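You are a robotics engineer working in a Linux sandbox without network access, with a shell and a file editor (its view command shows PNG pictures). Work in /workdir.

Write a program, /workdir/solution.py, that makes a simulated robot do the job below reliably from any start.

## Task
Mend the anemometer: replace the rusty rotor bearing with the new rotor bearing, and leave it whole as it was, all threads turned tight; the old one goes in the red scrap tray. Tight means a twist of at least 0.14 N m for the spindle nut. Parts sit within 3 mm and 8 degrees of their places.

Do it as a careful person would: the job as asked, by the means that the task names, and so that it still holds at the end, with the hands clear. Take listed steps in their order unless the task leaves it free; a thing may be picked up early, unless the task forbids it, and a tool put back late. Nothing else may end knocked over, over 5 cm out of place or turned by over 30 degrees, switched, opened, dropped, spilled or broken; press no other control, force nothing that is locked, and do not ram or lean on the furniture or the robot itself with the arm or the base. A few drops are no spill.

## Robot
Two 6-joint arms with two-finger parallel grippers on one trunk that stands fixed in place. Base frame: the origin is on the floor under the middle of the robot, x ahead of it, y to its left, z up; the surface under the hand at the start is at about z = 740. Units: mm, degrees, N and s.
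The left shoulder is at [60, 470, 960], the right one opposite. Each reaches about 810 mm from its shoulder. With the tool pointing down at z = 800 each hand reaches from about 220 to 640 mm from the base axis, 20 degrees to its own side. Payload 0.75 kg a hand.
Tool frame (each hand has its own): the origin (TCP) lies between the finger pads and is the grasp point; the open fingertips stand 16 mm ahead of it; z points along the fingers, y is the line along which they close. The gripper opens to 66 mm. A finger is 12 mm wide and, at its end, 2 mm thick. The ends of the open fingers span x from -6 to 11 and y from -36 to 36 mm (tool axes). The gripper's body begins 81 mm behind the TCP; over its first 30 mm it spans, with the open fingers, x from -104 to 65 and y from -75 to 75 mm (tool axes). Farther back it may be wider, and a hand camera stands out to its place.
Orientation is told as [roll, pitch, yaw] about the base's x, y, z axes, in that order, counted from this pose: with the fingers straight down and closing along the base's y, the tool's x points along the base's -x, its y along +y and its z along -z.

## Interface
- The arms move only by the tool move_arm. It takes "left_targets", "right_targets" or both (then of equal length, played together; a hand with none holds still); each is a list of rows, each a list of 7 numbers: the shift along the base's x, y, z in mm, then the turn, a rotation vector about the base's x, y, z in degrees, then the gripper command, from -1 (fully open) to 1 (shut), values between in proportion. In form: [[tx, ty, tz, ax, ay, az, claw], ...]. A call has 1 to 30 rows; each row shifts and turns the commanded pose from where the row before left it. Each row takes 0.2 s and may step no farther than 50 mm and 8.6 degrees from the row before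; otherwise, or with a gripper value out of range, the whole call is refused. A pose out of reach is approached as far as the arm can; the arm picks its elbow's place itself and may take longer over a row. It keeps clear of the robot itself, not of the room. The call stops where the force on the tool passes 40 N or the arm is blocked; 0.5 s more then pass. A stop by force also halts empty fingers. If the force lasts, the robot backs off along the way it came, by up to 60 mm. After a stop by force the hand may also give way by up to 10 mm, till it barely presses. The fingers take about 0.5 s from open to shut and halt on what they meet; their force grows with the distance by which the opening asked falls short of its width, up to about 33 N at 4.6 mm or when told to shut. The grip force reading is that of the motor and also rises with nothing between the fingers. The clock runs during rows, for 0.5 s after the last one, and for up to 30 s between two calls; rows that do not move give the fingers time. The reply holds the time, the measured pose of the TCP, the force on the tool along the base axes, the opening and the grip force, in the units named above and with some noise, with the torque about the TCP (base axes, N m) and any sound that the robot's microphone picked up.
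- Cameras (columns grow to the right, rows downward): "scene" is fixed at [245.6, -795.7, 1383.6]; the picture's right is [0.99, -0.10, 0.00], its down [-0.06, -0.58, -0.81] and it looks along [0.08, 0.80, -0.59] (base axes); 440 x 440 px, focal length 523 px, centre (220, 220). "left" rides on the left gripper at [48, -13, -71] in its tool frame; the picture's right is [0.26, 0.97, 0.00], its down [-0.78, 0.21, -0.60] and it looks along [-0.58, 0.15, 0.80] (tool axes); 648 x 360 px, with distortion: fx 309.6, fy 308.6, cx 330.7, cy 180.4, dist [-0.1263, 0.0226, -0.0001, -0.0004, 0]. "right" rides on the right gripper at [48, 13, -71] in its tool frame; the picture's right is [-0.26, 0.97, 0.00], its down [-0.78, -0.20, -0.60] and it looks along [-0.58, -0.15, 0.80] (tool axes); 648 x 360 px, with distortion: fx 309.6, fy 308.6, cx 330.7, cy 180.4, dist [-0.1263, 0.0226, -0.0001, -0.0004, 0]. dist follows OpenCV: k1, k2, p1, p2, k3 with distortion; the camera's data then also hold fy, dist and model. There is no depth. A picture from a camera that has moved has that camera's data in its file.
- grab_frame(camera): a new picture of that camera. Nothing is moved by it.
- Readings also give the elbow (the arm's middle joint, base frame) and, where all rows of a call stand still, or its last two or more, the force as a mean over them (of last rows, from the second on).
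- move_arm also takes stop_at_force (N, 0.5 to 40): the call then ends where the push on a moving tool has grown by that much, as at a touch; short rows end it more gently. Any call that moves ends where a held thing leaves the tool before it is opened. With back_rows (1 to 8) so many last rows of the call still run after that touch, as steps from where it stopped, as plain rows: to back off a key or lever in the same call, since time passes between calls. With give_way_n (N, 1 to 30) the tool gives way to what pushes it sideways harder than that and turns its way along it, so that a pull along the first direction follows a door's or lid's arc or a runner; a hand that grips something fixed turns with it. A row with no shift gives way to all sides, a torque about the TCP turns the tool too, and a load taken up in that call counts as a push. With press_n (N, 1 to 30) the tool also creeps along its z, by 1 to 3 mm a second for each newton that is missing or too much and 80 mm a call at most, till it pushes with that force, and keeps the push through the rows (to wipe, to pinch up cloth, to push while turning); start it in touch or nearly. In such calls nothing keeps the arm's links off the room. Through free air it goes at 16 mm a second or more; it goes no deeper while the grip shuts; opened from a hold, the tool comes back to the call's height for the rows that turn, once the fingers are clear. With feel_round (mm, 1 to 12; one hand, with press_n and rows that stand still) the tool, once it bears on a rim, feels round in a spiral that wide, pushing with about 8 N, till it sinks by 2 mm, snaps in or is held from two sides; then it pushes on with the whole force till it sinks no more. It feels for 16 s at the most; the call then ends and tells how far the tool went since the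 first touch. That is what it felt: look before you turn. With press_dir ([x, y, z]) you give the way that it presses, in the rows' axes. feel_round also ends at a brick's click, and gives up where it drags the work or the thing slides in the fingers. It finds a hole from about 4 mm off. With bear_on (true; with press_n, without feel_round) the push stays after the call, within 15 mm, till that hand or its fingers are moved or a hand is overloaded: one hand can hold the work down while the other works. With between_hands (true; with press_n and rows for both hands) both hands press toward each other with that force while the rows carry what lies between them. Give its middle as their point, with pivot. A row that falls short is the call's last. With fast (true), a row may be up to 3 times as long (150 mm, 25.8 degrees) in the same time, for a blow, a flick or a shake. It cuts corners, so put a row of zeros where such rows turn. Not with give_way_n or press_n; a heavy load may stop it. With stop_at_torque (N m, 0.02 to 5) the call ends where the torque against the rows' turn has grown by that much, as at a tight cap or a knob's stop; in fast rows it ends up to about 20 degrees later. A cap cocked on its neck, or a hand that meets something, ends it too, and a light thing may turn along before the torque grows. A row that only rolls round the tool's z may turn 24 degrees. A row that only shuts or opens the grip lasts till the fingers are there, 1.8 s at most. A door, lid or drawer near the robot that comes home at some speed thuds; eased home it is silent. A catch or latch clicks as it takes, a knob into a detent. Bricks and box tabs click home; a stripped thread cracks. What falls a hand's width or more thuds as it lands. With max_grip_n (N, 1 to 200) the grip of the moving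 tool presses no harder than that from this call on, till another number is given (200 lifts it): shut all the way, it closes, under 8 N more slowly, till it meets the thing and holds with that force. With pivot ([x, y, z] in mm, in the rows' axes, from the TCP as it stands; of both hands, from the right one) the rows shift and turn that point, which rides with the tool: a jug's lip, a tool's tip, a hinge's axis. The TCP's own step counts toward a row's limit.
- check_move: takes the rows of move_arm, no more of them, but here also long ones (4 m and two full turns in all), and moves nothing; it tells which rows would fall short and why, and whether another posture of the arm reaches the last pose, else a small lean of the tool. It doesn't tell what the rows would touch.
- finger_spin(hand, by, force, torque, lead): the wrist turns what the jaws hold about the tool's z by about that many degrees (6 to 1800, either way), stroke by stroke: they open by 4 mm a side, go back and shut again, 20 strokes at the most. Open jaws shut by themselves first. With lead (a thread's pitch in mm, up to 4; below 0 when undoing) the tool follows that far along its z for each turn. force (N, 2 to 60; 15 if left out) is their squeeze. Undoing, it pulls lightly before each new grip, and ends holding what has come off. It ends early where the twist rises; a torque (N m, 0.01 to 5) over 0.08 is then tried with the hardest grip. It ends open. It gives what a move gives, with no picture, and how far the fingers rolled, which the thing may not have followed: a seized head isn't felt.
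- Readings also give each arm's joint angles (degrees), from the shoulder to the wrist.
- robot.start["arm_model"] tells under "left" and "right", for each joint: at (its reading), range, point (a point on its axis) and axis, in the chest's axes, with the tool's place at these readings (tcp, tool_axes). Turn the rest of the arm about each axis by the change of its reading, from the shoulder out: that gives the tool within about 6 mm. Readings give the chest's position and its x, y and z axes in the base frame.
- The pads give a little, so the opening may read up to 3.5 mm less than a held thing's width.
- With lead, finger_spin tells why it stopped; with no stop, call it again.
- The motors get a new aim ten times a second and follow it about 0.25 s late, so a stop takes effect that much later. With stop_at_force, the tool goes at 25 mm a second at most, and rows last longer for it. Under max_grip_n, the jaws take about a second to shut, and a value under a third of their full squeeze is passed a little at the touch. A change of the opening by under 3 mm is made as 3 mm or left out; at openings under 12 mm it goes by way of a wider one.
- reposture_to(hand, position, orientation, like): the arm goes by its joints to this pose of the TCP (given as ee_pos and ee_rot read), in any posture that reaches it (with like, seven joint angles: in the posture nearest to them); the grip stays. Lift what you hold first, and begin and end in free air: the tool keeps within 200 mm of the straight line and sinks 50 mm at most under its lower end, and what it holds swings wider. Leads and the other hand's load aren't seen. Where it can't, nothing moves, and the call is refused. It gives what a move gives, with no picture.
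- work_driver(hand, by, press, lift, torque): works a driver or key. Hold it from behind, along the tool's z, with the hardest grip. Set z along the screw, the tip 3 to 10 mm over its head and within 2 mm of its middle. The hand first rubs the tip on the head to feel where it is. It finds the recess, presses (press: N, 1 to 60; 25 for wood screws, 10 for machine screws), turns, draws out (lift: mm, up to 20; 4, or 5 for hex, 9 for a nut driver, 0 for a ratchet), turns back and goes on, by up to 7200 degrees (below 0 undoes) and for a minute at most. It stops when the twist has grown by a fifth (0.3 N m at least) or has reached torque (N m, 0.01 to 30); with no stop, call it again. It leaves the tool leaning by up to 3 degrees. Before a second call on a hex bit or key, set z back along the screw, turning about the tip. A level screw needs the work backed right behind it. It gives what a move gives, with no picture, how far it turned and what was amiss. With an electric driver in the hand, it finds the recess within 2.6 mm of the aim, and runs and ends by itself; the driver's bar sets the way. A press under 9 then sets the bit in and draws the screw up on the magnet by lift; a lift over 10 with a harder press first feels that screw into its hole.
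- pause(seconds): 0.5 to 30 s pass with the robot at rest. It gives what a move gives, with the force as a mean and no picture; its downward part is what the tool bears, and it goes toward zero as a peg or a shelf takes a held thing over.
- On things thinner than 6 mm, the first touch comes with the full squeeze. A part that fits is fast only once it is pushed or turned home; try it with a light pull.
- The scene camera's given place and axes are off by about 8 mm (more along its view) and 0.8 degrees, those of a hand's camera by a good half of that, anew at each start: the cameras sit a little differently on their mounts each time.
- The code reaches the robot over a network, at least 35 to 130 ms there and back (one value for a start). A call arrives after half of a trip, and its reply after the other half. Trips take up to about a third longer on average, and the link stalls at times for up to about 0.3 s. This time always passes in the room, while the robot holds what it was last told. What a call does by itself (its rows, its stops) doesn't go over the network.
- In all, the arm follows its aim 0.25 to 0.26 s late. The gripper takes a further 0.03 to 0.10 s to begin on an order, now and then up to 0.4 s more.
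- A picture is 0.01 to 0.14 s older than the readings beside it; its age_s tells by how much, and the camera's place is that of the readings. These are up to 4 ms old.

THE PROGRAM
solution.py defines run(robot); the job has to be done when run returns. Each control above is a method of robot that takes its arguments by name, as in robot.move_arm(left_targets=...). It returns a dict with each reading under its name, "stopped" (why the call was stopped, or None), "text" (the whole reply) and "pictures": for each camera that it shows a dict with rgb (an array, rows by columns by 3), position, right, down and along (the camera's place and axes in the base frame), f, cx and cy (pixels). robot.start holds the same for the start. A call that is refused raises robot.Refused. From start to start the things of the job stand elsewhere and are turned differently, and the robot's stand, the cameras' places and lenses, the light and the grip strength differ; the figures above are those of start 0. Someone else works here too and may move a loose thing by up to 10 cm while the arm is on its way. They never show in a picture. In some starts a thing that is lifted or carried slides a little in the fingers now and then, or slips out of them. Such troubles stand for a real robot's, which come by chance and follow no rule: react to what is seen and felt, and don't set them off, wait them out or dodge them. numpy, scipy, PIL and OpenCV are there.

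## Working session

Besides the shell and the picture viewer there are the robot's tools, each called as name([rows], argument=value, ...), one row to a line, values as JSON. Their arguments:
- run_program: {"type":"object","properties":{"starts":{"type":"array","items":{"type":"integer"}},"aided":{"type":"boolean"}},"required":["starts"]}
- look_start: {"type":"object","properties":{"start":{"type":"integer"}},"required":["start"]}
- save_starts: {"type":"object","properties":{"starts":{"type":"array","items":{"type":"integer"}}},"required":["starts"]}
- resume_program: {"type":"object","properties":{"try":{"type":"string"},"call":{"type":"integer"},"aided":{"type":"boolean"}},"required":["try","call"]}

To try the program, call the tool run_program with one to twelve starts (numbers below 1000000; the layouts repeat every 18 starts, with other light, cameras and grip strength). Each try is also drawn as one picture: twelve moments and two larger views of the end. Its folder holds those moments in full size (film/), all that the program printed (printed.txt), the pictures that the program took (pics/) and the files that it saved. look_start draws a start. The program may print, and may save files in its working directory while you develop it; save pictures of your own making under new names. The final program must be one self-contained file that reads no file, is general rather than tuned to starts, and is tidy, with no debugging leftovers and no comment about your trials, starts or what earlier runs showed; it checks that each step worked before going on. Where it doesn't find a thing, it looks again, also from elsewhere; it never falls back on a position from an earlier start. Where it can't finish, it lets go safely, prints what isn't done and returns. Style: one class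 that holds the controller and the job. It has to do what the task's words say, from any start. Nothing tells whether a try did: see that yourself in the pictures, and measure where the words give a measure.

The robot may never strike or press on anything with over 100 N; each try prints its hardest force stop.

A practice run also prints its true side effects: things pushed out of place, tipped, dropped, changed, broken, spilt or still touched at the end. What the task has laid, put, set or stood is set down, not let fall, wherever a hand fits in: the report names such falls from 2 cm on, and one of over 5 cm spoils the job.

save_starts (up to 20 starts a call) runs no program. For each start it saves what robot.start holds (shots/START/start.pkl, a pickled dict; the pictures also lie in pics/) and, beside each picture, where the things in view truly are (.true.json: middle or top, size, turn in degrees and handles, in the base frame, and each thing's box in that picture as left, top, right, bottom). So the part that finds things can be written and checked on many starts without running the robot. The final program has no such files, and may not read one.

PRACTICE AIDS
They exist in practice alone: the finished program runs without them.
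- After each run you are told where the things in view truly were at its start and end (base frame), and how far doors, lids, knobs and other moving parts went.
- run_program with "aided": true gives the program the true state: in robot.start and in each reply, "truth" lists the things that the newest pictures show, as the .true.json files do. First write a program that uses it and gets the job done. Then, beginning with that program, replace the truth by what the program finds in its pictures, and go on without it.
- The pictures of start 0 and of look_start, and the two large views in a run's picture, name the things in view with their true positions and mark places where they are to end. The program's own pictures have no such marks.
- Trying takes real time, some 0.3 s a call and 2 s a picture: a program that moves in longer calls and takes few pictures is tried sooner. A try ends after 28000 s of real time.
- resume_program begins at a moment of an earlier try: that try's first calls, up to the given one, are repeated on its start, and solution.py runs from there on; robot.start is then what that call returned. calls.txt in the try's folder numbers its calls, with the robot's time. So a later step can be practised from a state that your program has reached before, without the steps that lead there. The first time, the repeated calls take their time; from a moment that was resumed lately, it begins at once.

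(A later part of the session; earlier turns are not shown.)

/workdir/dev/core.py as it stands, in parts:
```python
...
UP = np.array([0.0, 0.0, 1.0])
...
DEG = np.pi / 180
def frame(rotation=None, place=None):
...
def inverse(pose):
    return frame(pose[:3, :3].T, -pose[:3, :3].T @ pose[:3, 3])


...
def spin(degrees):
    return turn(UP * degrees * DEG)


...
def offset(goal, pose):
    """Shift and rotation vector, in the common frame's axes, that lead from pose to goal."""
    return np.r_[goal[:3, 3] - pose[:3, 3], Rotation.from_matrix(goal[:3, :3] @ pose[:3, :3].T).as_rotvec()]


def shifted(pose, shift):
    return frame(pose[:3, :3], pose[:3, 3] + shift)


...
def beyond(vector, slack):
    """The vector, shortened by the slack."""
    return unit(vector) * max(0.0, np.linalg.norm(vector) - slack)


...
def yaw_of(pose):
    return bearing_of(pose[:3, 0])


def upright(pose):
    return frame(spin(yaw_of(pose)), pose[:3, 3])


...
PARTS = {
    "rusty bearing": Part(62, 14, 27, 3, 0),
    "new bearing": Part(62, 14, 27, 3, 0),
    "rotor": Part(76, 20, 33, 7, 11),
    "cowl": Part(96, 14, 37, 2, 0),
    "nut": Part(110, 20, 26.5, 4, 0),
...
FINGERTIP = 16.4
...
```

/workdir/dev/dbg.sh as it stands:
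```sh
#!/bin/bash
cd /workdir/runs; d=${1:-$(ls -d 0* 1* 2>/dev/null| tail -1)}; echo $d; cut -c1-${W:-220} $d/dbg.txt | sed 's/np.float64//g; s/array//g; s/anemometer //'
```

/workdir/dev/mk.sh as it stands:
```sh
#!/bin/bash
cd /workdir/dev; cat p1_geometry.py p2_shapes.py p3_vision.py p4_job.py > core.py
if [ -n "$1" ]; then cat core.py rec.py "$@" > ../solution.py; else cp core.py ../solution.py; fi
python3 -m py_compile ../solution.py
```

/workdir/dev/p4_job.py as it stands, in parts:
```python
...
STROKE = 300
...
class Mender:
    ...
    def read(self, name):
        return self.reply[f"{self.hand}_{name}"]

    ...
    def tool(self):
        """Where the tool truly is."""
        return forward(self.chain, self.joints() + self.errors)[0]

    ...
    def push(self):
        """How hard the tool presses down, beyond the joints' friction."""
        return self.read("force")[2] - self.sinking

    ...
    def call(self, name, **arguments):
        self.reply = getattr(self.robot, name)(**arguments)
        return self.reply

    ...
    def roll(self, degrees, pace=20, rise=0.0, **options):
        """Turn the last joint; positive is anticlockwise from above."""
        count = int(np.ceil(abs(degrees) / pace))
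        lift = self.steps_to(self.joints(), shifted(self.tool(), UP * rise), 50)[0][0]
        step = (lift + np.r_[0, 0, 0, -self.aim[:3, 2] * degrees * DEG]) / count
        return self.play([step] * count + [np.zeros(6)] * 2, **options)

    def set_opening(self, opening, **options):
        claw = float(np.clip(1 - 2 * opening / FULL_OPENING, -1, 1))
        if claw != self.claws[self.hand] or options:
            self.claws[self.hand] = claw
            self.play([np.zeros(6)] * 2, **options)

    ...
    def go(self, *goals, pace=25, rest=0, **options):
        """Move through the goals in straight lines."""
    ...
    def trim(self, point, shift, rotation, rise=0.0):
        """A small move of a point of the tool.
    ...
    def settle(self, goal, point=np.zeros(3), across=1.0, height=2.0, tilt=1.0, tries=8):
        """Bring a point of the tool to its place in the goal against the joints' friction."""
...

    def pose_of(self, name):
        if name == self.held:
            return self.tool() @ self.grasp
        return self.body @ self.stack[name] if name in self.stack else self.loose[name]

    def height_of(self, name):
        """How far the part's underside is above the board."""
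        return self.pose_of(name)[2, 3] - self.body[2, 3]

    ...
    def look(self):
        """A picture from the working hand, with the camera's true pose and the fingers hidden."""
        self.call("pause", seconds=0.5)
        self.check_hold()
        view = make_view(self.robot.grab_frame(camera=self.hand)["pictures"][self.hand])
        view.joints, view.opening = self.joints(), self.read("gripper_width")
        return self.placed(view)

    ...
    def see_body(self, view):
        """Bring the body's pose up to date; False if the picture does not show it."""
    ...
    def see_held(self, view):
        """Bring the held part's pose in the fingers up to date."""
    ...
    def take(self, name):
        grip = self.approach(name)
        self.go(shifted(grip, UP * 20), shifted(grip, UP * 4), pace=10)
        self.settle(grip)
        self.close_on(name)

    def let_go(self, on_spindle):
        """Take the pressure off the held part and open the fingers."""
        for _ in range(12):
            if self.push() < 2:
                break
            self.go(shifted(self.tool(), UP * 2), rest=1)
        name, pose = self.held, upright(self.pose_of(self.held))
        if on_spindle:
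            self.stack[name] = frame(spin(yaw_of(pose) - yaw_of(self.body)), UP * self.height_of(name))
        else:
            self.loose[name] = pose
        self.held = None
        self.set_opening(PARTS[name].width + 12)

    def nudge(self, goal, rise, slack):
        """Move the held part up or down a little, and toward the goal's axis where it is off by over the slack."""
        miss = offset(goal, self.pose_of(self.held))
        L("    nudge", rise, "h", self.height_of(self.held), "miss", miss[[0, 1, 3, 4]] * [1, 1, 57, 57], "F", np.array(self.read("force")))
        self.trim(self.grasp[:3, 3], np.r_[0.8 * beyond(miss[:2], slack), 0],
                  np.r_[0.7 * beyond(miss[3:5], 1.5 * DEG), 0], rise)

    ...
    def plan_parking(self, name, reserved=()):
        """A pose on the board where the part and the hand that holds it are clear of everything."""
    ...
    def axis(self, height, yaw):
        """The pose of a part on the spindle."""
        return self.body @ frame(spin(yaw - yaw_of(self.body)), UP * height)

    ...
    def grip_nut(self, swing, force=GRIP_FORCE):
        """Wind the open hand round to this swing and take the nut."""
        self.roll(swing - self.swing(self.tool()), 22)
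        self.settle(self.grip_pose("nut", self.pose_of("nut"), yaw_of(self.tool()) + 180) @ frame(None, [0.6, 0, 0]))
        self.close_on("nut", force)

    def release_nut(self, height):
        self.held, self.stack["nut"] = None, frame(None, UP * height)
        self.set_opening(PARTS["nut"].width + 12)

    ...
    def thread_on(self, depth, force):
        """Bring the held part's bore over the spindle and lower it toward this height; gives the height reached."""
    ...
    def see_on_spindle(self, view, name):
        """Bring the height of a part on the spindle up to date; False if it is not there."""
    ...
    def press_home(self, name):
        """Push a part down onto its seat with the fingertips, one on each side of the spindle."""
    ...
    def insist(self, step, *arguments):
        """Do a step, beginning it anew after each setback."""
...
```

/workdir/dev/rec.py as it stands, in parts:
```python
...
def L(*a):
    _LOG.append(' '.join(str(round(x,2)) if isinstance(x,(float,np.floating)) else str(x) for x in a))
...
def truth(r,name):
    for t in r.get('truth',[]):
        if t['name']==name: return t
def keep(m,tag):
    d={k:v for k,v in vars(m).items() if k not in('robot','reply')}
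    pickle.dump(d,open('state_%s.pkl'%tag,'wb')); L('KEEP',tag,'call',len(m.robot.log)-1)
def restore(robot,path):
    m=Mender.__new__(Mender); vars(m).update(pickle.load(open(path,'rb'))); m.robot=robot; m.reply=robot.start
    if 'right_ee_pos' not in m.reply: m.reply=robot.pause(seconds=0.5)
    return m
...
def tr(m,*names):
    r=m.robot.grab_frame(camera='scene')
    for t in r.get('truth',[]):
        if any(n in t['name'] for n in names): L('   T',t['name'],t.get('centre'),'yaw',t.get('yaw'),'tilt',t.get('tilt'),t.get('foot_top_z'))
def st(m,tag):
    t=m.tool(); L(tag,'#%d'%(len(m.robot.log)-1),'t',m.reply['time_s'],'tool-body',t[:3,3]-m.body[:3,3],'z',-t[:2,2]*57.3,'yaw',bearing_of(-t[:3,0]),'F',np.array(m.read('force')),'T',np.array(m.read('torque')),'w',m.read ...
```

```bash
cd /workdir/dev; W=150 ./dbg.sh
```

```text
028_start3
  grip new bearing clearance 30.73 swing 0.0
  loose new bearing 12 ((0.86), (1.0), ([-108.68, -108.83,   -0.5 ]))
  grip new bearing clearance 30.49 swing 0.0
    settle [-0.28 -0.08 -7.32 -0.16  0.17  0.5 ] [0.5 0.9 1.9]
    settle [-0.03  0.12 -1.79 -1.03  1.28  0.53] [0.9 0.8 2.4]
    settle [ 0.97  1.23 -0.07 -0.75  1.    0.54] [-1.5 -1.6  1.6]
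    settle [ 2.26  2.12  2.36 -0.47  0.7   0.54] [-3.4 -4.7  1. ]
    settle [ 0.83  0.56  1.16 -0.4   0.64  0.55] [-3.4 -4.6  2.4]
SETBACK the fingers did not close on the new bearing
  grip new bearing clearance 30.49 swing 0.0
  loose new bearing 12 None
  loose new bearing 120 None
  loose new bearing 280 ((0.84), (1.0), ([-161.55, -124.56,   -1.04]))
  grip new bearing clearance 45.62 swing 0.0
  loose new bearing 12 ((0.95), (1.0), ([-162.16, -124.89,   -0.49]))
  grip new bearing clearance 45.88 swing 0.0
    settle [ 0.78  2.93 -4.09  0.01  0.06  0.53] [0.6 1.  2. ]
    settle [-1.15  0.48 -0.75 -1.35  1.08  0.57] [1.  1.  2.1]
    settle [ 3.    2.97  2.23 -0.51 -0.06  1.2 ] [-1.8 -2.2  1. ]
    settle [ 1.08  0.38  0.82 -0.73  0.13  0.9 ] [-3.3 -3.4  1.3]
    settle [ 0.37  0.24  0.9  -0.52  0.37  0.5 ] [-1.  -1.6  1.2]
  held new bearing 0.8 0.75 [-0.21  0.01  0.32  0.24 -0.24 -0.  ] [ 1.43 -0.01 18.17]
KEEP held call 30
    settle [-0.91 -4.99 -7.59 -0.45  0.43 -0.28] [-5.2 -5.4  0.2]
    settle [-1.37 -2.81 -3.01  0.04  0.36 -0.3 ] [2.1 3.9 1.6]
    settle [-0.58  0.12  0.77  0.75  0.08 -0.4 ] [-2.4 -1.3 -0.8]
  held new bearing 0.77 0.75 [-0.    0.   -0.06  0.04 -0.03 -0.  ] [ 1.43 -0.01 18.22]
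  body 0.95 0.61 [ 0.46  0.43  0.08 -0.17  0.21 -0.02]
    nudge -4 h 140.01 miss [-0.06  0.66  0.87  0.14] F [-1.8 -1.2  0.2]
    nudge -4 h 138.42 miss [-0.07  0.95  0.88  0.14] F [3.3 3.4 0.4]
    nudge -4 h 136.8 miss [-0.96  0.15  0.79  0.23] F [-0.2 -0.3  1.3]
    nudge -2 h 129.25 miss [ 0.88 -0.04  0.59 -0.27] F [3.2 3.8 1.4]
    nudge -2 h 128.85 miss [ 0.38  0.27  0.58 -0.27] F [-1.6 -3.3  0.6]
    nudge -2 h 127.28 miss [-0.91  0.76  0.6   0.  ] F [3.4 2.8 1.7]
    nudge -2 h 126.09 miss [-1.55  0.56  0.59  0.15] F [-1.3 -0.3  1.9]
    nudge 0 h 123.03 miss [-0.42 -0.83  0.22 -0.19] F [1.2 2.1 1.2]
   T new rotor bearing [450.0, -60.0, 877.0] yaw 66.0 tilt 0 [870.0, 884.0]
   T body [450.0, -59.0, 811.0] yaw -91.0 tilt 0 [750.0, 871.0]
    nudge -6.0 h 119.63 miss [ 0.83  0.21  0.44 -0.42] F [-1.4 -1.5 -0.4]
    nudge -6.0 h 119.64 miss [ 0.06 -0.37  0.24 -0.21] F [-1.3 -1.5  5.4]
    nudge -6.0 h 113.32 miss [-0.57 -0.8   0.36 -0.33] F [ 0.3 -0.5  2.5]
    nudge -3.77 h 107.53 miss [-0.37 -0.52  0.09 -0.06] F [4.  5.2 8.3]
  lowered 7.13 8.07
   T new rotor bearing [451.0, -59.0, 864.0] yaw 66.0 tilt 0 [857.0, 871.0]
   T body [450.0, -59.0, 811.0] yaw -91.0 tilt 0 [750.0, 871.0]
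  held new bearing 0.79 0.75 [-0.1   0.05 -0.14  0.07 -0.1  -0.  ] [ 1.33 -0.06 18.36]
KEEP touch call 52
   T new rotor bearing [451.0, -59.0, 864.0] yaw 66.0 tilt 0 [857.0, 871.0]
   T body [450.0, -59.0, 811.0] yaw -91.0 tilt 0 [750.0, 871.0]
    settle [ 0.08  1.8   2.12  0.41 -0.44  0.3 ] [-8.7 -9.  -0.5]
    settle [ 0.25  0.58  1.92  0.34 -0.37  0.1 ] [-5.5 -5.2 -0.5]
    press [ -0.33  -0.2  -52.58   0.14  -0.17   0.19] [1.1 0.3 1.3] 16.7
    press [ -1.31  -1.29 -52.58  -0.14   0.11   0.18] [-0.5 -0.4  1.7] 16.7
    press [  0.83  -1.81 -47.23  -0.22  -0.38   0.16] [-5.1 -4.1  0.2] 16.7
    press [ -0.1   -0.52 -45.27   0.06  -0.23   0.25] [2.4 0.5 2.3] 16.7
    press [ -0.42  -0.65 -44.37  -0.    -0.17   0.24] [ 3.3  2.8 11.1] 16.7
    press [ -0.34  -0.93 -42.67   0.05  -0.09   0.23] [ 1.4  1.2 11.9] 16.7
    press [ -0.32  -0.91 -42.47  -0.23   0.2    0.19] [ 1.6  0.7 16.5] 16.7
    press [ -0.67  -0.68 -40.47  -0.44   0.41   0.26] [ 2.  1. 17.] 16.7
    press [ -0.72  -0.63 -40.47  -0.58   0.55   0.25] [-0.2  0.  19.3] 16.7
    press [ -0.85  -0.76 -40.47  -0.72   0.7    0.14] [-1.8 -2.6 22.1] 16.7
    press [ -0.58  -0.9  -39.46  -0.87   0.85   0.12] [-1.8 -2.9 24.5] 16.7
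    press [ -0.61  -0.86 -34.36  -1.02   0.99   0.17] [-0.4 -0.4 22.1] 16.7
    press [ -0.86  -0.66 -30.17  -0.67   0.77   0.18] [-10.2 -10.3  20.1] 16.7
    press [ -0.68  -0.69 -28.68  -0.64   0.75   0.17] [-4.4 -6.3 22.9] 16.7
    press [ -0.59  -1.11 -25.48  -0.73   0.83   0.15] [-3.  -3.3 24.2] 16.7
    press [ -0.71  -0.91 -20.48  -0.75   0.98   0.12] [-1.8 -2.5 23.2] 16.7
    press [ -0.45  -0.81 -14.67  -0.66   0.76   0.1 ] [-4.9 -5.5 19.6] 16.7
    press [ -0.47  -0.74 -12.47  -0.74   0.82   0.08] [-1.1 -0.8 21.3] 16.7
    press [-0.55 -0.67 -8.96 -0.8   0.75  0.07] [-0.6 -1.8 21.1] 16.7
    press [-0.64 -0.78 -5.15 -0.81  0.75  0.05] [-1.4 -1.3 22.6] 16.7
    press [-0.63 -0.7  -0.75 -0.89  0.83  0.12] [-0.5 -0.4 20.5] 16.7
    press [-0.74 -1.02  0.45 -0.97  0.9   0.11] [-0.6 -0.1 26.6] 16.7
    press [-0.7  -1.15  0.54 -0.96  1.03  0.11] [-8.9 -9.2 27.2] 16.7
    press [-1.01 -1.22  0.63 -0.9   1.12  0.11] [-3.6 -4.9 34.4] 16.7
   T new rotor bearing [451.0, -59.0, 819.0] yaw 67.0 tilt 0 [812.0, 826.0]
   T body [451.0, -59.0, 811.0] yaw -90.0 tilt 0 [750.0, 871.0]
    ease [-0.91 -1.22  0.63 -0.9   1.11  0.11] [-3.8 -5.6 29.4]
    ease [-0.82 -1.22  0.53 -0.89  1.11  0.11] [-5.4 -5.3 25. ]
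    ease [-0.72 -1.13  0.42 -0.89  1.1   0.1 ] [ 1.6  2.8 20.6]
    ease [-0.57 -1.07  0.43 -0.76  0.97  0.12] [-3.3 -2.9 16.1]
    ease [-0.51 -1.07  0.31 -0.68  1.03  0.11] [-0.6  0.1 11.1]
    ease [ 0.72  0.37  0.31 -0.19  0.53  0.35] [-2.3 -2.2  8.5]
    ease [1.94 1.41 0.61 0.23 0.11 0.37] [-2.7 -2.5  5.7]
    ease [ 3.38  2.96  0.4   0.72 -0.39  0.39] [-5.5 -5.1  3.6]
  body 0.57 0.78 [ 0.02  0.07  0.15 -0.24  0.49  0.07]
  on spindle new bearing ((0.8031746031746032), (1.0), ([   0.71,    0.69,   61.88,   -0.57,   -0.06, -133.69]))
KEEP down call 97
```

```bash
cd /workdir/dev; ls ../runs | tail -3; ls ../runs/028_start3 ../runs/028_start3/pics; tail -3 ../runs/028_start3/calls.txt; grep -n "def " p4_job.py | tail -22
```

```text
026_start3
027_start10
028_start3
../runs/028_start3:
calls.txt
dbg.txt
film
film.png
log.pkl
pics
printed.txt
solution.py
state_down.pkl
state_held.pkl
state_touch.pkl

../runs/028_start3/pics:
373_right.json
373_right.png
383_right.json
383_right.png
386_right.json
386_right.png
390_right.json
390_right.png
399_right.json
399_right.png
405_right.json
405_right.png
415_scene.json
415_scene.png
420_scene.json
420_scene.png
422_right.json
422_right.png
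428_scene.json
428_scene.png
455_scene.json
455_scene.png
467_right.json
467_right.png
421 537.5 s pause
422 537.5 s grab_frame
423 538.9 s pause
542:    def nudge(self, goal, rise, slack):
549:    def lower(self, goal, force, slack):
559:    def plan_parking(self, name, reserved=()):
582:    def plan_scrapping(self):
594:    def is_bare(self, view, name, pose):
602:    def choose_place(self):
625:    def set_down(self):
636:    def axis(self, height, yaw):
640:    def body_lift(self, level):
648:    def draw_off(self):
679:    def grip_nut(self, swing, force=GRIP_FORCE):
685:    def release_nut(self, height):
689:    def unscrew(self):
705:    def nut_lifts(self, start):
722:    def remove(self, name):
737:    def yaw_on_spindle(self, name):
744:    def thread_on(self, depth, force):
765:    def see_on_spindle(self, view, name):
775:    def press_home(self, name):
779:        def over(height):
801:    def insist(self, step, *arguments):
811:    def mend(self):
```

View /workdir/runs/028_start3/film.png

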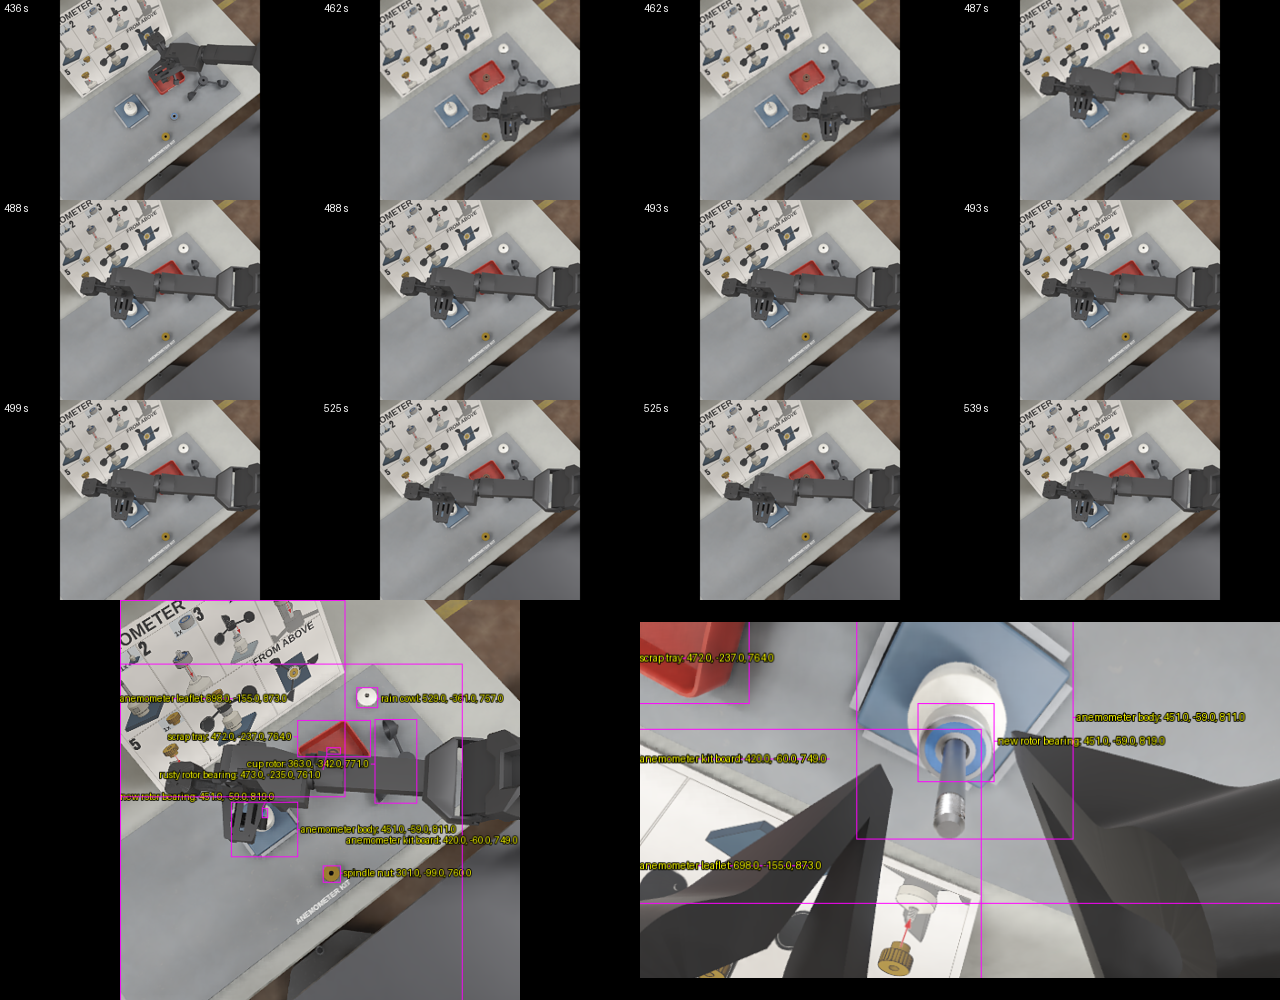

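```bash
cd /workdir/dev; python3 - <<'E'
s=open('p4_job.py').read()
a=s.index('    def let_go(self'); b=s.index('    def plan_parking(self')
new='''    def nudge(self, goal, rise, slack):
        """Move the guided part up or down a little, and toward the goal's axis where it is off by over the slack."""
        miss = offset(goal, self.guided())
        L("    nudge", rise, "h", self.guided()[2, 3] - self.body[2, 3], "miss", miss[[0, 1, 3, 4]] * [1, 1, 57, 57], "F", np.array(self.read("force")))
        self.trim(self.grasp[:3, 3], np.r_[0.8 * beyond(miss[:2], slack), 0],
                  np.r_[0.7 * beyond(miss[3:5], 1.5 * DEG), 0], rise)

    def lower(self, goal, force, slack):
        """Lower the guided part along the goal's axis till it is pushed back with this force; gives the height left."""
        for _ in range(50):
            left = self.guided()[2, 3] - goal[2, 3]
            if self.push() > force or left < -3:
                break
            self.nudge(goal, -np.clip(left / 2, 2.5, 5), slack)
        L("  lowered", left, self.push())
        return left

    def ease_off(self):
        """Take the pressure off the guided part."""
        place = upright(self.guided())
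        for _ in range(16):
            if self.push() < 2:
                break
            self.nudge(place, np.clip(self.push() / 3, 2, 5), 0.7)

    def let_go(self, on_spindle):
        self.ease_off()
        name, pose = self.held, upright(self.guided())
        if on_spindle:
            self.stack[name] = frame(spin(yaw_of(pose) - yaw_of(self.body)), UP * self.height_of(name))
        else:
            self.loose[name] = pose
        self.held = None
        self.set_opening(PARTS[name].width + 12)

'''
s=s[:a]+new+s[b:]
s=s.replace('''    def pose_of(self, name):
        if name == self.held:
            return self.tool() @ self.grasp
''','''    def guided(self):
        """The pose of the part that the hand holds or pushes."""
        return self.tool() @ self.grasp

    def pose_of(self, name):
        if name == self.held:
            return self.guided()
''')
a=s.index('    def press_home(self'); b=s.index('    def insist(self')
new='''    def press_home(self, name):
        """Push a part down onto its seat with the fingertips, one on each side of the spindle."""
        part, yaw = PARTS[name], yaw_of(self.tool())
        self.grasp = frame(np.diag([1.0, -1.0, -1.0]), [3, 0, FINGERTIP + part.height])
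        above = self.axis(self.height_of(name) + 10, yaw) @ inverse(self.grasp)
        self.go(above, pace=10)
        self.settle(above, self.grasp[:3, 3], 1.5, 4.0, 1.5)
        self.set_opening(17)
        left = self.lower(self.axis(part.seat, yaw), 31, 0.7)
        self.stack[name][2, 3] = part.seat + max(left, 0)
        self.ease_off()
        self.set_opening(part.width + 14)
        self.go(self.axis(part.seat + 35, yaw) @ inverse(self.grasp), pace=10)

    def put_on(self, name):
        self.take(name)
        self.go(shifted(self.tool(), UP * 40), pace=12)
        height = self.thread_on(PARTS[name].seat, 5)
        tr(self, name.split()[0], "body")
        self.let_go(on_spindle=True)
        self.go(shifted(self.tool(), UP * 35), pace=10)
        view = self.look()
        self.see_body(view)
        self.see_on_spindle(view, name)
        tr(self, name.split()[0], "body")

'''
s=s[:a]+new+s[b:]
open('p4_job.py','w').write(s)
E
cat > e8.py <<'E'
def mark(m,tag): m.call('pause',seconds=0.5); keep(m,tag)
def job(robot):
    m=restore(robot,'/workdir/runs/028_start3/state_down.pkl')
    m.put_on('rotor'); mark(m,'rotor')
    m.put_on('cowl'); mark(m,'cowl')
    m.take('nut'); m.go(shifted(m.tool(),UP*40)); mark(m,'held')
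    h=m.thread_on(116,3); tr(m,'nut','body'); m.see_held(m.look()); mark(m,'touch')
E
./mk.sh e8.py
```

```text
(no output)
```

resume_program(try="028_start3", call=423, aided=true)

```text
start 3: the program ran to its end; ended at 678 s after 124 calls; force stops 0; side effects: anemometer nut is still touched; picture: runs/029_start3/film.png
truly, at the start (base frame, mm): new rotor bearing middle [341.0, -169.0, 757.0], turned 69.0 degrees; cup rotor middle [447.0, -79.0, 836.0], turned -90.0 degrees; rain cowl middle [450.0, -60.0, 853.0], turned -90.0 degrees; spindle nut middle [450.0, -60.0, 870.0], turned -90.0 degrees; rusty rotor bearing middle [450.0, -60.0, 819.0], turned -90.0 degrees; red scrap tray inside top [472.0, -237.0, 754.0], turned -94.0 degrees; scrap tray middle [472.0, -237.0, 764.0], turned -94.0 degrees; anemometer body middle [450.0, -60.0, 811.0], turned -90.0 degrees; anemometer kit board middle [420.0, -60.0, 749.0], turned -90.0 degrees; anemometer leaflet middle [698.0, -155.0, 873.0], turned -90.0 degrees
truly, at the end (base frame, mm): new rotor bearing middle [451.0, -59.0, 819.0], turned 68.0 degrees; cup rotor middle [447.0, -78.0, 836.0], turned -90.0 degrees; rain cowl middle [450.0, -59.0, 853.0], turned -14.0 degrees; spindle nut middle [451.0, -59.0, 878.0], turned 99.0 degrees; rusty rotor bearing middle [473.0, -235.0, 761.0], turned -154.0 degrees; red scrap tray inside top [472.0, -237.0, 754.0], turned -94.0 degrees; anemometer body middle [451.0, -59.0, 811.0], turned -90.0 degrees; anemometer kit board middle [420.0, -60.0, 749.0], turned -90.0 degrees; scrap tray middle [472.0, -237.0, 764.0], turned -94.0 degrees; anemometer leaflet middle [698.0, -155.0, 873.0], turned -90.0 degrees
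```

```bash
cd /workdir/dev; W=130 ./dbg.sh | grep -v settle
```

```text
029_start3
  grip rotor clearance 56.73 swing 19.97
  loose rotor 12 ((0.83), (0.6), ([ -71.09, -271.64,   10.17]))
  grip rotor clearance 56.53 swing 19.93
  held rotor 0.9 0.31 [-0.88  0.07  0.15 -0.29  0.24 -0.26] [ 2.49 -0.06 22.69]
  body 0.92 0.48 [ 0.39  0.13  0.11 -0.3   0.44  0.24]
    nudge -4 h 138.83 miss [ 1.03 -1.19 -0.56 -0.78] F [ 9.  10.  -0.1]
    nudge -4 h 139.0 miss [-0.36 -0.36 -0.26 -0.28] F [6.7 7.4 0.7]
    nudge -4 h 131.91 miss [ 0.45  0.55 -0.15 -0.4 ] F [10.5 10.3  0.5]
    nudge -4 h 130.01 miss [-0.07  0.23 -0.26 -0.28] F [ 6.9  6.2 -0.6]
    nudge -4 h 130.21 miss [-0.41 -0.2  -0.36 -0.18] F [ 2.   1.9 -1.3]
    nudge -2 h 126.71 miss [-0.99 -1.18 -0.56  0.03] F [7.6 6.8 1.5]
   T new rotor bearing [451.0, -59.0, 819.0] yaw 68.0 tilt 0 [812.0, 826.0]
   T cup rotor [446.0, -78.0, 881.0] yaw -90.0 tilt 0 [859.0, 903.0]
   T body [451.0, -59.0, 811.0] yaw -90.0 tilt 0 [750.0, 871.0]
    nudge -5.0 h 120.4 miss [ 0.72 -0.23 -0.36 -0.28] F [ 1.3  1.4 -2.2]
    nudge -5.0 h 119.19 miss [ 0.38 -1.01 -0.56 -0.17] F [ 6.9  7.6 -0.2]
    nudge -5.0 h 111.72 miss [ 0.64  0.15 -0.36 -0.09] F [8.9 9.3 0.2]
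    nudge -5.0 h 109.62 miss [ 0.3  -0.14 -0.54  0.01] F [7.  6.9 0.2]
    nudge -5.0 h 106.31 miss [-0.02 -0.37 -0.66  0.13] F [ 5.9  5.2 -0.2]
    nudge -5.0 h 102.03 miss [ 0.33 -0.1  -0.65  0.22] F [ 1.6  1.4 -0.2]
    nudge -5.0 h 100.03 miss [-0.54 -0.82 -0.94  0.43] F [3.4 3.2 0.7]
    nudge -5.0 h 96.83 miss [-0.57 -0.97 -1.04  0.53] F [2.5 2.6 2. ]
    nudge -5.0 h 93.73 miss [-0.36 -0.87 -1.05  0.53] F [2.1 2.3 2.4]
    nudge -5.0 h 89.22 miss [ 0.22 -0.16 -0.76  0.32] F [-4.6 -4.8  0.5]
    nudge -4.91 h 85.82 miss [-0.18 -0.57 -0.76  0.32] F [ 0.3 -0.1  0.7]
    nudge -2.5 h 80.03 miss [ 0.29 -0.24 -0.85  0.41] F [1.5 2.2 2.4]
    nudge -2.5 h 78.12 miss [ 0.3  -0.34 -0.86  0.42] F [0.5 1.6 1.8]
    nudge -2.5 h 75.42 miss [ 0.3  -0.15 -0.85  0.41] F [1.  0.9 5. ]
  lowered -0.58 6.47
   T new rotor bearing [451.0, -59.0, 819.0] yaw 68.0 tilt 0 [812.0, 826.0]
   T cup rotor [447.0, -79.0, 836.0] yaw -90.0 tilt 1 [813.0, 858.0]
   T rusty rotor bearing [473.0, -235.0, 761.0] yaw -154.0 tilt 0 [754.0, 768.0]
   T body [451.0, -59.0, 811.0] yaw -90.0 tilt 0 [750.0, 871.0]
    nudge 2.16 h 75.42 miss [ 0.    0.   -0.86  0.42] F [0.5 1.5 8.2]
    nudge 2.0 h 75.42 miss [ 0.    0.   -0.86  0.42] F [-1.4 -1.1  5.8]
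  body 0.79 0.52 [-0.39  0.44 -0.4   0.14  0.13  0.03]
  on spindle rotor ((0.8098859315589354), (0.43399339933993397), ([  0.2 ,  -0.2 ,  75.45,   0.02,   0.04
   T cup rotor [447.0, -78.0, 836.0] yaw -90.0 tilt 0 [815.0, 857.0]
   T body [451.0, -59.0, 811.0] yaw -90.0 tilt 0 [750.0, 871.0]
KEEP rotor call 51
  grip cowl clearance 13.41 swing -14.94
  loose cowl 12 ((0.98), (1.0), ([  77.72, -302.66,    0.22]))
  grip cowl clearance 13.12 swing -14.95
  held cowl 0.78 0.76 [-0.3   0.03 -3.39 -0.23 -3.87  0.  ] [ 2.26 -0.04 22.05]
  body 0.84 0.5 [ 0.21 -0.6   0.2  -0.07  0.16 -0.04]
    nudge -4 h 135.1 miss [ 0.13 -0.57  1.98 -3.77] F [ 6.6  7.  -1. ]
    nudge -4 h 130.81 miss [ 0.64  0.23  1.33 -1.99] F [10.7 10.8  1.2]
    nudge -2 h 127.89 miss [-0.71  0.46  0.98 -1.07] F [ 9.8  9.7 -1. ]
    nudge -2 h 126.29 miss [ 0.1   1.05  0.97 -1.07] F [9.7 9.8 0.3]
    nudge -2 h 126.57 miss [ 0.44  0.63  0.89 -1.13] F [ 2.8  3.  -1.1]
   T rain cowl [450.0, -59.0, 883.0] yaw -14.0 tilt 1 [875.0, 891.0]
   T body [451.0, -59.0, 811.0] yaw -90.0 tilt 0 [750.0, 871.0]
    nudge -5.0 h 125.78 miss [ 0.14 -0.53  0.56 -0.94] F [ 8.8  9.  -0.1]
    nudge -5.0 h 123.97 miss [-0.29 -1.83  0.26 -0.77] F [ 6.6  7.4 -0.1]
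    nudge -5.0 h 116.08 miss [ 0.42  0.14  0.54 -0.79] F [ 6.8  6.9 -0.6]
    nudge -5.0 h 113.39 miss [-0.05 -0.36  0.33 -0.58] F [6.9 6.9 0.3]
    nudge -5.0 h 109.3 miss [-0.1  -0.34  0.19 -0.44] F [5.9 5.5 0.8]
    nudge -5.0 h 109.3 miss [-0.82 -1.17  0.03 -0.28] F [4.  4.1 1.1]
    nudge -5.0 h 108.21 miss [-0.58 -0.94 -0.01 -0.24] F [-3.7 -2.7  0.3]
    nudge -4.11 h 104.22 miss [-0.81 -1.11 -0.16 -0.09] F [1.4 0.7 2.9]
    nudge -2.9 h 101.8 miss [-0.14 -0.56 -0.03 -0.23] F [0.1 0.2 3. ]
    nudge -2.5 h 99.31 miss [-0.25 -0.47 -0.02 -0.24] F [1.  0.7 2.8]
    nudge -2.5 h 96.4 miss [-0.29 -0.63  0.03 -0.29] F [0.7 0.7 1.7]
  lowered -0.39 7.57
   T rain cowl [451.0, -59.0, 853.0] yaw -14.0 tilt 0 [846.0, 860.0]
   T body [451.0, -59.0, 811.0] yaw -90.0 tilt 0 [750.0, 871.0]
    nudge 2.52 h 95.61 miss [ 0.    0.   -0.1  -0.16] F [3.2 2.2 9.3]
    nudge 2.0 h 95.6 miss [ 0.   -0.1  -0.1  -0.16] F [2.3 2.2 6.2]
  body 0.78 0.7 [ 0.06  0.09 -0.01 -0.09  0.1  -0.08]
  on spindle cowl ((0.9444444444444444), (1.0), ([  -0.06,   -0.03,   95.56,   -0.54,   -0.29, -133.92]))
   T rain cowl [450.0, -60.0, 853.0] yaw -14.0 tilt 0 [846.0, 860.0]
   T body [451.0, -59.0, 811.0] yaw -90.0 tilt 0 [750.0, 871.0]
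KEEP cowl call 92
  grip nut clearance 18.4 swing 59.8
  loose nut 12 ((0.97), (1.0), ([-149.17,  -39.29,   -0.21]))
  grip nut clearance 18.46 swing 59.8
KEEP held call 101
  held nut 0.9 0.6 [-0.06  0.06 -0.36  0.03 -1.07  0.  ] [ 2.26 -0.06 20.24]
  body 0.87 0.59 [ 0.27  0.03  0.32 -0.05 -0.38 -0.  ]
    nudge -4 h 138.01 miss [ 0.78 -0.34  0.15  0.32] F [ 6.7  7.7 -0.4]
    nudge -4 h 134.2 miss [-0.85 -0.65  0.15  0.92] F [11.4 11.6 -0.6]
    nudge -4 h 133.69 miss [-0.52 -0.35  0.18  0.82] F [-3.3 -2.3 -2.8]
    nudge -2 h 128.76 miss [0.34 0.   0.3  0.65] F [10.5  9.6 -1.7]
    nudge 0 h 125.96 miss [0.57 0.6  0.33 0.54] F [11.3 11.2  0.4]
    nudge -2 h 126.15 miss [0.57 0.6  0.33 0.54] F [ 7.5  7.9 -1.4]
   T spindle nut [450.0, -60.0, 883.0] yaw 109.0 tilt 1 [873.0, 893.0]
   T body [451.0, -59.0, 811.0] yaw -90.0 tilt 0 [750.0, 871.0]
    nudge -3.19 h 122.38 miss [0.27 0.   0.09 0.8 ] F [ 9.4  9.2 -1.2]
    nudge -2.5 h 120.47 miss [ 0.29 -0.08  0.06  0.82] F [11.4 10.5 -1.1]
    nudge -2.5 h 119.7 miss [-0.18 -0.53 -0.06  0.99] F [ 9.4 10.5  0.8]
    nudge -2.5 h 119.31 miss [-0.61 -0.77 -0.18  1.08] F [ 8.6  8.6 -0.9]
    nudge -2.5 h 117.71 miss [-0.53 -0.37 -0.2   1.19] F [10.5  9.8  1.6]
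    nudge -2.5 h 117.65 miss [-0.65 -0.48 -0.43  1.43] F [8.2 8.5 2.7]
  lowered 1.65 3.37
   T spindle nut [451.0, -59.0, 878.0] yaw 99.0 tilt 0 [868.0, 888.0]
   T body [451.0, -59.0, 811.0] yaw -90.0 tilt 0 [750.0, 871.0]
  held nut 0.95 0.57 [-0.64  0.01 -0.12  0.06  0.34  0.  ] [ 1.62 -0.07 20.37]
KEEP touch call 124
```

```bash
cd /workdir/dev; cat > e9.py <<'E'
def mark(m,tag): m.call('pause',seconds=0.5); keep(m,tag)
def job(robot):
    m=restore(robot,'/workdir/runs/029_start3/state_touch.pkl')
    h=118
    for k in range(7):
        if k: m.grip_nut(STROKE/2-5)
        st(m,'gripped')
        ok=m.roll(-STROKE,16,stop_at_torque=0.15); st(m,'rolled %s'%ok); tr(m,'nut','cowl','cup')
        h-=1.25*STROKE/360
        m.ease_off()
        m.release_nut(h); st(m,'open')
    m.grip_nut(STROKE/2-5); mark(m,'last')
    for k in range(30):
        m.roll(-10,5); st(m,'step')
        if k%3==0 or abs(m.read('torque')[2])>0.1: tr(m,'nut','cowl','cup')
        if abs(m.read('torque')[2])>0.3: break
    mark(m,'tight')
E
./mk.sh e9.py; tail -1 ../runs/029_start3/calls.txt
```

```text
547 677.8 s pause
```

resume_program(try="029_start3", call=547, aided=true)

```text
start 3: the program ran to its end; ended at 787 s after 69 calls; force stops 0; side effects: anemometer nut is still touched; picture: runs/030_start3/film.png
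truly, at the start (base frame, mm): new rotor bearing middle [341.0, -169.0, 757.0], turned 69.0 degrees; cup rotor middle [447.0, -79.0, 836.0], turned -90.0 degrees; rain cowl middle [450.0, -60.0, 853.0], turned -90.0 degrees; spindle nut middle [450.0, -60.0, 870.0], turned -90.0 degrees; rusty rotor bearing middle [450.0, -60.0, 819.0], turned -90.0 degrees; red scrap tray inside top [472.0, -237.0, 754.0], turned -94.0 degrees; scrap tray middle [472.0, -237.0, 764.0], turned -94.0 degrees; anemometer body middle [450.0, -60.0, 811.0], turned -90.0 degrees; anemometer kit board middle [420.0, -60.0, 749.0], turned -90.0 degrees; anemometer leaflet middle [698.0, -155.0, 873.0], turned -90.0 degrees
truly, at the end (base frame, mm): new rotor bearing middle [450.0, -59.0, 819.0], turned 67.0 degrees; cup rotor middle [446.0, -78.0, 836.0], turned -90.0 degrees; rain cowl middle [450.0, -59.0, 853.0], turned -16.0 degrees; spindle nut middle [450.0, -60.0, 871.0], turned 111.0 degrees; anemometer body middle [450.0, -60.0, 811.0], turned -91.0 degrees; anemometer kit board middle [420.0, -60.0, 749.0], turned -90.0 degrees; scrap tray middle [472.0, -237.0, 764.0], turned -94.0 degrees; anemometer leaflet middle [698.0, -155.0, 873.0], turned -90.0 degrees
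```

```bash
cd /workdir/dev; W=170 ./dbg.sh | grep -v settle | sed 's/ tilt 0//; s/spindle //'
```

```text
030_start3
gripped #0 t 677.9 tool-body [ -1.97  -0.28 138.82] z [ 0.43 -0.4 ] yaw -170.02 F [5.9 6.9 4.3] T [-0.26  0.15  0.07] w 26.5 g 32.9
rolled True #1 t 682.7 tool-body [ -1.    -1.43 137.87] z [0.88 0.06] yaw -109.42 F [-0.5 -0.2  2.1] T [-0.13 -0.06  0.08] w 26.2 g 33.1
   T cup rotor [446.0, -79.0, 836.0] yaw -91.0 [815.0, 857.0]
   T nut [450.0, -60.0, 877.0] yaw 171.0 [867.0, 887.0]
open #3 t 684.0 tool-body [ -0.49  -0.32 138.07] z [ 0.74 -0.32] yaw -109.81 F [1.9 2.  0.5] T [-0.11  0.05 -0.02] w 38.4 g 0.1
gripped #13 t 696.7 tool-body [ -2.89  -0.71 138.67] z [ 0.79 -0.25] yaw -169.84 F [-6.4 -6.7 -4.1] T [ 0.25 -0.1   0.  ] w 26.9 g 33.2
rolled True #14 t 701.5 tool-body [ -1.58  -1.22 138.75] z [ 0.97 -0.28] yaw -109.61 F [5.  4.1 0.1] T [-0.01  0.12  0.03] w 26.9 g 32.3
   T cup rotor [446.0, -79.0, 836.0] yaw -90.0 [815.0, 857.0]
   T nut [450.0, -60.0, 876.0] yaw -125.0 [866.0, 886.0]
open #16 t 702.8 tool-body [ -1.91   0.16 139.05] z [ 0.82 -0.37] yaw -109.71 F [ 6.5  6.8 -0.3] T [-0.08  0.18  0.01] w 38.8 g 0.1
gripped #22 t 711.6 tool-body [ -0.68  -0.59 137.67] z [ 0.07 -0.04] yaw -169.21 F [ 3.4  2.7 -0.1] T [-0.14 -0.02  0.  ] w 25.2 g 32.8
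rolled True #23 t 716.4 tool-body [ -1.37  -0.29 137.63] z [0.46 0.06] yaw -108.51 F [-0.3  0.7  0.2] T [0.05 0.19 0.07] w 25.2 g 33.0
   T cup rotor [446.0, -79.0, 836.0] yaw -91.0 [815.0, 858.0]
   T nut [449.0, -60.0, 875.0] yaw -63.0 [865.0, 885.0]
open #25 t 717.7 tool-body [ -0.59   0.2  137.93] z [ 0.28 -0.11] yaw -108.7 F [ 5.   4.5 -0.4] T [-0.09  0.15 -0.03] w 38.1 g 0.1
gripped #28 t 723.6 tool-body [ -0.8   -0.51 136.93] z [ 0.26 -0.14] yaw -169.92 F [10.   9.8  1.6] T [-0.38  0.09 -0.02] w 26.9 g 33.1
rolled True #29 t 728.4 tool-body [ -1.3   -1.02 136.29] z [0.75 0.01] yaw -109.31 F [ 2.7  3.5 -0.3] T [0.06 0.12 0.01] w 26.9 g 33.4
   T cup rotor [446.0, -79.0, 836.0] yaw -90.0 [815.0, 857.0]
   T nut [449.0, -60.0, 874.0] yaw -4.0 [864.0, 884.0]
open #31 t 729.7 tool-body [ -0.88  -1.01 137.1 ] z [ 0.62 -0.06] yaw -109.71 F [-1.4 -1.8 -1.5] T [ 0.03  0.01 -0.01] w 38.8 g 0.0
gripped #35 t 736.6 tool-body [ -0.99  -0.9  132.83] z [ 0.35 -0.  ] yaw -169.5 F [ 0.5 -1.  -1.1] T [ 0.11 -0.14 -0.05] w 26.9 g 33.5
rolled True #36 t 741.4 tool-body [ -0.39   0.6  132.82] z [ 0.34 -0.25] yaw -108.88 F [ 6.9  7.1 -0.6] T [-0.19  0.09  0.05] w 25.2 g 32.9
   T cup rotor [446.0, -80.0, 836.0] yaw -90.0 [815.0, 858.0]
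   T nut [450.0, -61.0, 873.0] yaw 68.0 [863.0, 883.0]
open #38 t 742.6 tool-body [ -0.9    0.58 132.4 ] z [ 0.45 -0.21] yaw -109.28 F [8.3 8.3 0.4] T [-0.11 -0.01  0.03] w 38.1 g 0.1
gripped #41 t 748.6 tool-body [ -1.39  -0.9  134.63] z [0.43 0.1 ] yaw -169.81 F [ 4.6  5.6 -0.2] T [-0.19  0.07 -0.01] w 26.5 g 33.3
rolled True #42 t 753.3 tool-body [ -1.19  -0.3  134.21] z [ 0.53 -0.01] yaw -109.19 F [ 6.1  5.  -0.4] T [-0.28  0.05  0.03] w 25.2 g 32.9
   T cup rotor [446.0, -79.0, 836.0] yaw -89.0 [815.0, 857.0]
   T nut [449.0, -60.0, 872.0] yaw 121.0 [862.0, 882.0]
open #44 t 754.6 tool-body [ -1.     0.69 134.49] z [ 0.51 -0.34] yaw -109.48 F [ 6.1  6.7 -0.5] T [-0.13  0.07  0.02] w 38.1 g 0.0
gripped #46 t 759.5 tool-body [ -0.77  -0.07 133.95] z [ 0.19 -0.12] yaw -169.5 F [5.2 5.6 0.4] T [0.04 0.14 0.06] w 26.9 g 33.2
rolled True #47 t 764.3 tool-body [ -0.99  -0.2  133.01] z [ 0.47 -0.19] yaw -108.98 F [5.9 4.4 1.1] T [-0.05 -0.02  0.04] w 26.9 g 33.1
   T cup rotor [446.0, -78.0, 836.0] yaw -90.0 [815.0, 857.0]
   T nut [450.0, -60.0, 871.0] yaw -179.0 [861.0, 881.0]
open #49 t 765.6 tool-body [ -1.39  -0.51 133.31] z [ 0.52 -0.03] yaw -109.59 F [ 1.5  0.6 -2.1] T [ 0.16 -0.05  0.01] w 38.8 g 0.1
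KEEP last call 53
step #54 t 773.9 tool-body [ -0.09  -0.81 133.03] z [ 0.3  -0.33] yaw -178.69 F [ 6.9  6.1 -0.3] T [-0.04 -0.01  0.03] w 25.2 g 32.8
   T cup rotor [446.0, -78.0, 836.0] yaw -90.0 [815.0, 857.0]
   T rain cowl [450.0, -59.0, 853.0] yaw -15.0 [846.0, 860.0]
   T nut [450.0, -60.0, 871.0] yaw 178.0 [861.0, 881.0]
step #56 t 775.4 tool-body [ -0.2   -0.92 133.02] z [ 0.32 -0.32] yaw 171.42 F [-0.4 -1.7 -0.6] T [ 0.11 -0.12  0.07] w 25.2 g 33.1
step #57 t 776.7 tool-body [ -0.48  -0.99 133.14] z [ 0.25 -0.22] yaw 160.72 F [1.3 0.3 0.6] T [-0.02  0.13  0.04] w 25.2 g 32.4
step #58 t 778.1 tool-body [ -0.48  -1.19 132.85] z [ 0.06 -0.33] yaw 151.05 F [10.   8.7  3.2] T [-0.29  0.12  0.02] w 25.2 g 32.6
   T cup rotor [446.0, -78.0, 836.0] yaw -90.0 [815.0, 857.0]
   T rain cowl [450.0, -59.0, 853.0] yaw -15.0 [846.0, 860.0]
step #60 t 779.6 tool-body [ -0.58  -1.19 132.95] z [ 0.07 -0.33] yaw 141.05 F [-1.6 -1.8 -0.5] T [ 0.11 -0.2   0.03] w 25.2 g 33.0
step #61 t 781.0 tool-body [ -1.2   -1.41 133.42] z [ 0.37 -0.17] yaw 131.55 F [ 0.6  0.5 -0.5] T [-0.16  0.06  0.17] w 25.2 g 33.3
   T cup rotor [446.0, -78.0, 836.0] yaw -90.0 [815.0, 858.0]
   T rain cowl [449.0, -59.0, 853.0] yaw -15.0 [846.0, 860.0]
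   T nut [450.0, -60.0, 871.0] yaw 130.0 [861.0, 881.0]
step #63 t 782.4 tool-body [ -1.28  -1.4  133.63] z [ 0.38 -0.05] yaw 122.15 F [-6.6 -9.6 -3. ] T [ 0.21 -0.2   0.23] w 25.2 g 33.6
   T cup rotor [446.0, -78.0, 836.0] yaw -90.0 [815.0, 858.0]
   T rain cowl [449.0, -60.0, 853.0] yaw -15.0 [846.0, 860.0]
step #65 t 783.9 tool-body [ -1.27  -0.88 133.55] z [0.23 0.05] yaw 112.55 F [-8.2 -7.8 -2.8] T [ 0.17 -0.18  0.26] w 25.2 g 32.9
   T cup rotor [446.0, -78.0, 836.0] yaw -90.0 [815.0, 857.0]
   T rain cowl [449.0, -59.0, 853.0] yaw -15.0 [846.0, 860.0]
step #67 t 785.4 tool-body [ -0.98  -1.08 133.86] z [0.22 0.09] yaw 103.94 F [-5.2 -7.2 -1.2] T [ 0.12 -0.14  0.44] w 25.5 g 33.6
   T cup rotor [446.0, -78.0, 836.0] yaw -90.0 [815.0, 857.0]
KEEP tight call 69
```

```bash
cd /workdir/dev; cat > e9.py <<'E'
def mark(m,tag): m.call('pause',seconds=0.5); keep(m,tag)
def job(robot):
    m=restore(robot,'/workdir/runs/030_start3/state_last.pkl')
    for k in range(3):
        r=m.call('pause',seconds=1); L(np.array(m.read('torque')))
    ok=m.roll(-200,4,stop_at_torque=0.2); st(m,'rolled %s'%ok); L(m.reply['text'][:300])
    for k in range(3):
        r=m.call('pause',seconds=1); st(m,'pause')
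    tr(m,'nut')
    for k in range(16):
        m.roll(-8,4); st(m,'step')
        L([l for l in m.reply['text'].split('\n') if 'sound' in l.lower() or 'crack' in l.lower()])
        if k%2: tr(m,'nut')
    L(truth(m.robot.grab_frame(camera='right'),'spindle nut'))
E
./mk.sh e9.py; tail -1 ../runs/030_start3/calls.txt
```

```text
616 786.5 s pause
```

resume_program(try="030_start3", call=600, aided=true)

```text
start 3: the program ran to its end; ended at 802 s after 22 calls; force stops 0; side effects: anemometer nut is still touched; picture: runs/031_start3/film.png
truly, at the start (base frame, mm): new rotor bearing middle [341.0, -169.0, 757.0], turned 69.0 degrees; cup rotor middle [447.0, -79.0, 836.0], turned -90.0 degrees; rain cowl middle [450.0, -60.0, 853.0], turned -90.0 degrees; spindle nut middle [450.0, -60.0, 870.0], turned -90.0 degrees; rusty rotor bearing middle [450.0, -60.0, 819.0], turned -90.0 degrees; red scrap tray inside top [472.0, -237.0, 754.0], turned -94.0 degrees; scrap tray middle [472.0, -237.0, 764.0], turned -94.0 degrees; anemometer body middle [450.0, -60.0, 811.0], turned -90.0 degrees; anemometer kit board middle [420.0, -60.0, 749.0], turned -90.0 degrees; anemometer leaflet middle [698.0, -155.0, 873.0], turned -90.0 degrees
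truly, at the end (base frame, mm): new rotor bearing middle [456.0, -51.0, 827.0], turned 68.0 degrees; cup rotor middle [454.0, -68.0, 846.0], turned -89.0 degrees; rain cowl middle [458.0, -47.0, 860.0], turned -14.0 degrees; rusty rotor bearing middle [472.0, -235.0, 761.0], turned -154.0 degrees; anemometer body middle [455.0, -52.0, 818.0], turned -90.0 degrees; anemometer kit board middle [420.0, -60.0, 749.0], turned -90.0 degrees; scrap tray middle [472.0, -237.0, 764.0], turned -94.0 degrees; anemometer leaflet middle [698.0, -155.0, 873.0], turned -90.0 degrees
t):
  File "solution.py", line 1447, in run
    try: job(robot)
         ~~~^^^^^^^
  File "solution.py", line 1472, in job
    m.roll(-8,4); st(m,'step')
    ~~~~~~^^^^^^
  File "solution.py", line 697, in roll
    return self.play([step] * count + [np.zeros(6)] * 2, **options)
           ~~~~~~~~~^^^^^^^^^^^^^^^^^^^^^^^^^^^^^^^^^^^^^^^^^^^^^^^
  File "solution.py", line 673, in play
    self.check_hold()
    ~~~~~~~~~~~~~~~^^
  File "solution.py", line 682, in check_hold
    raise InterruptedError(f"the {name} slipped out of the fingers")
InterruptedError: the nut slipped out of the fingers
```

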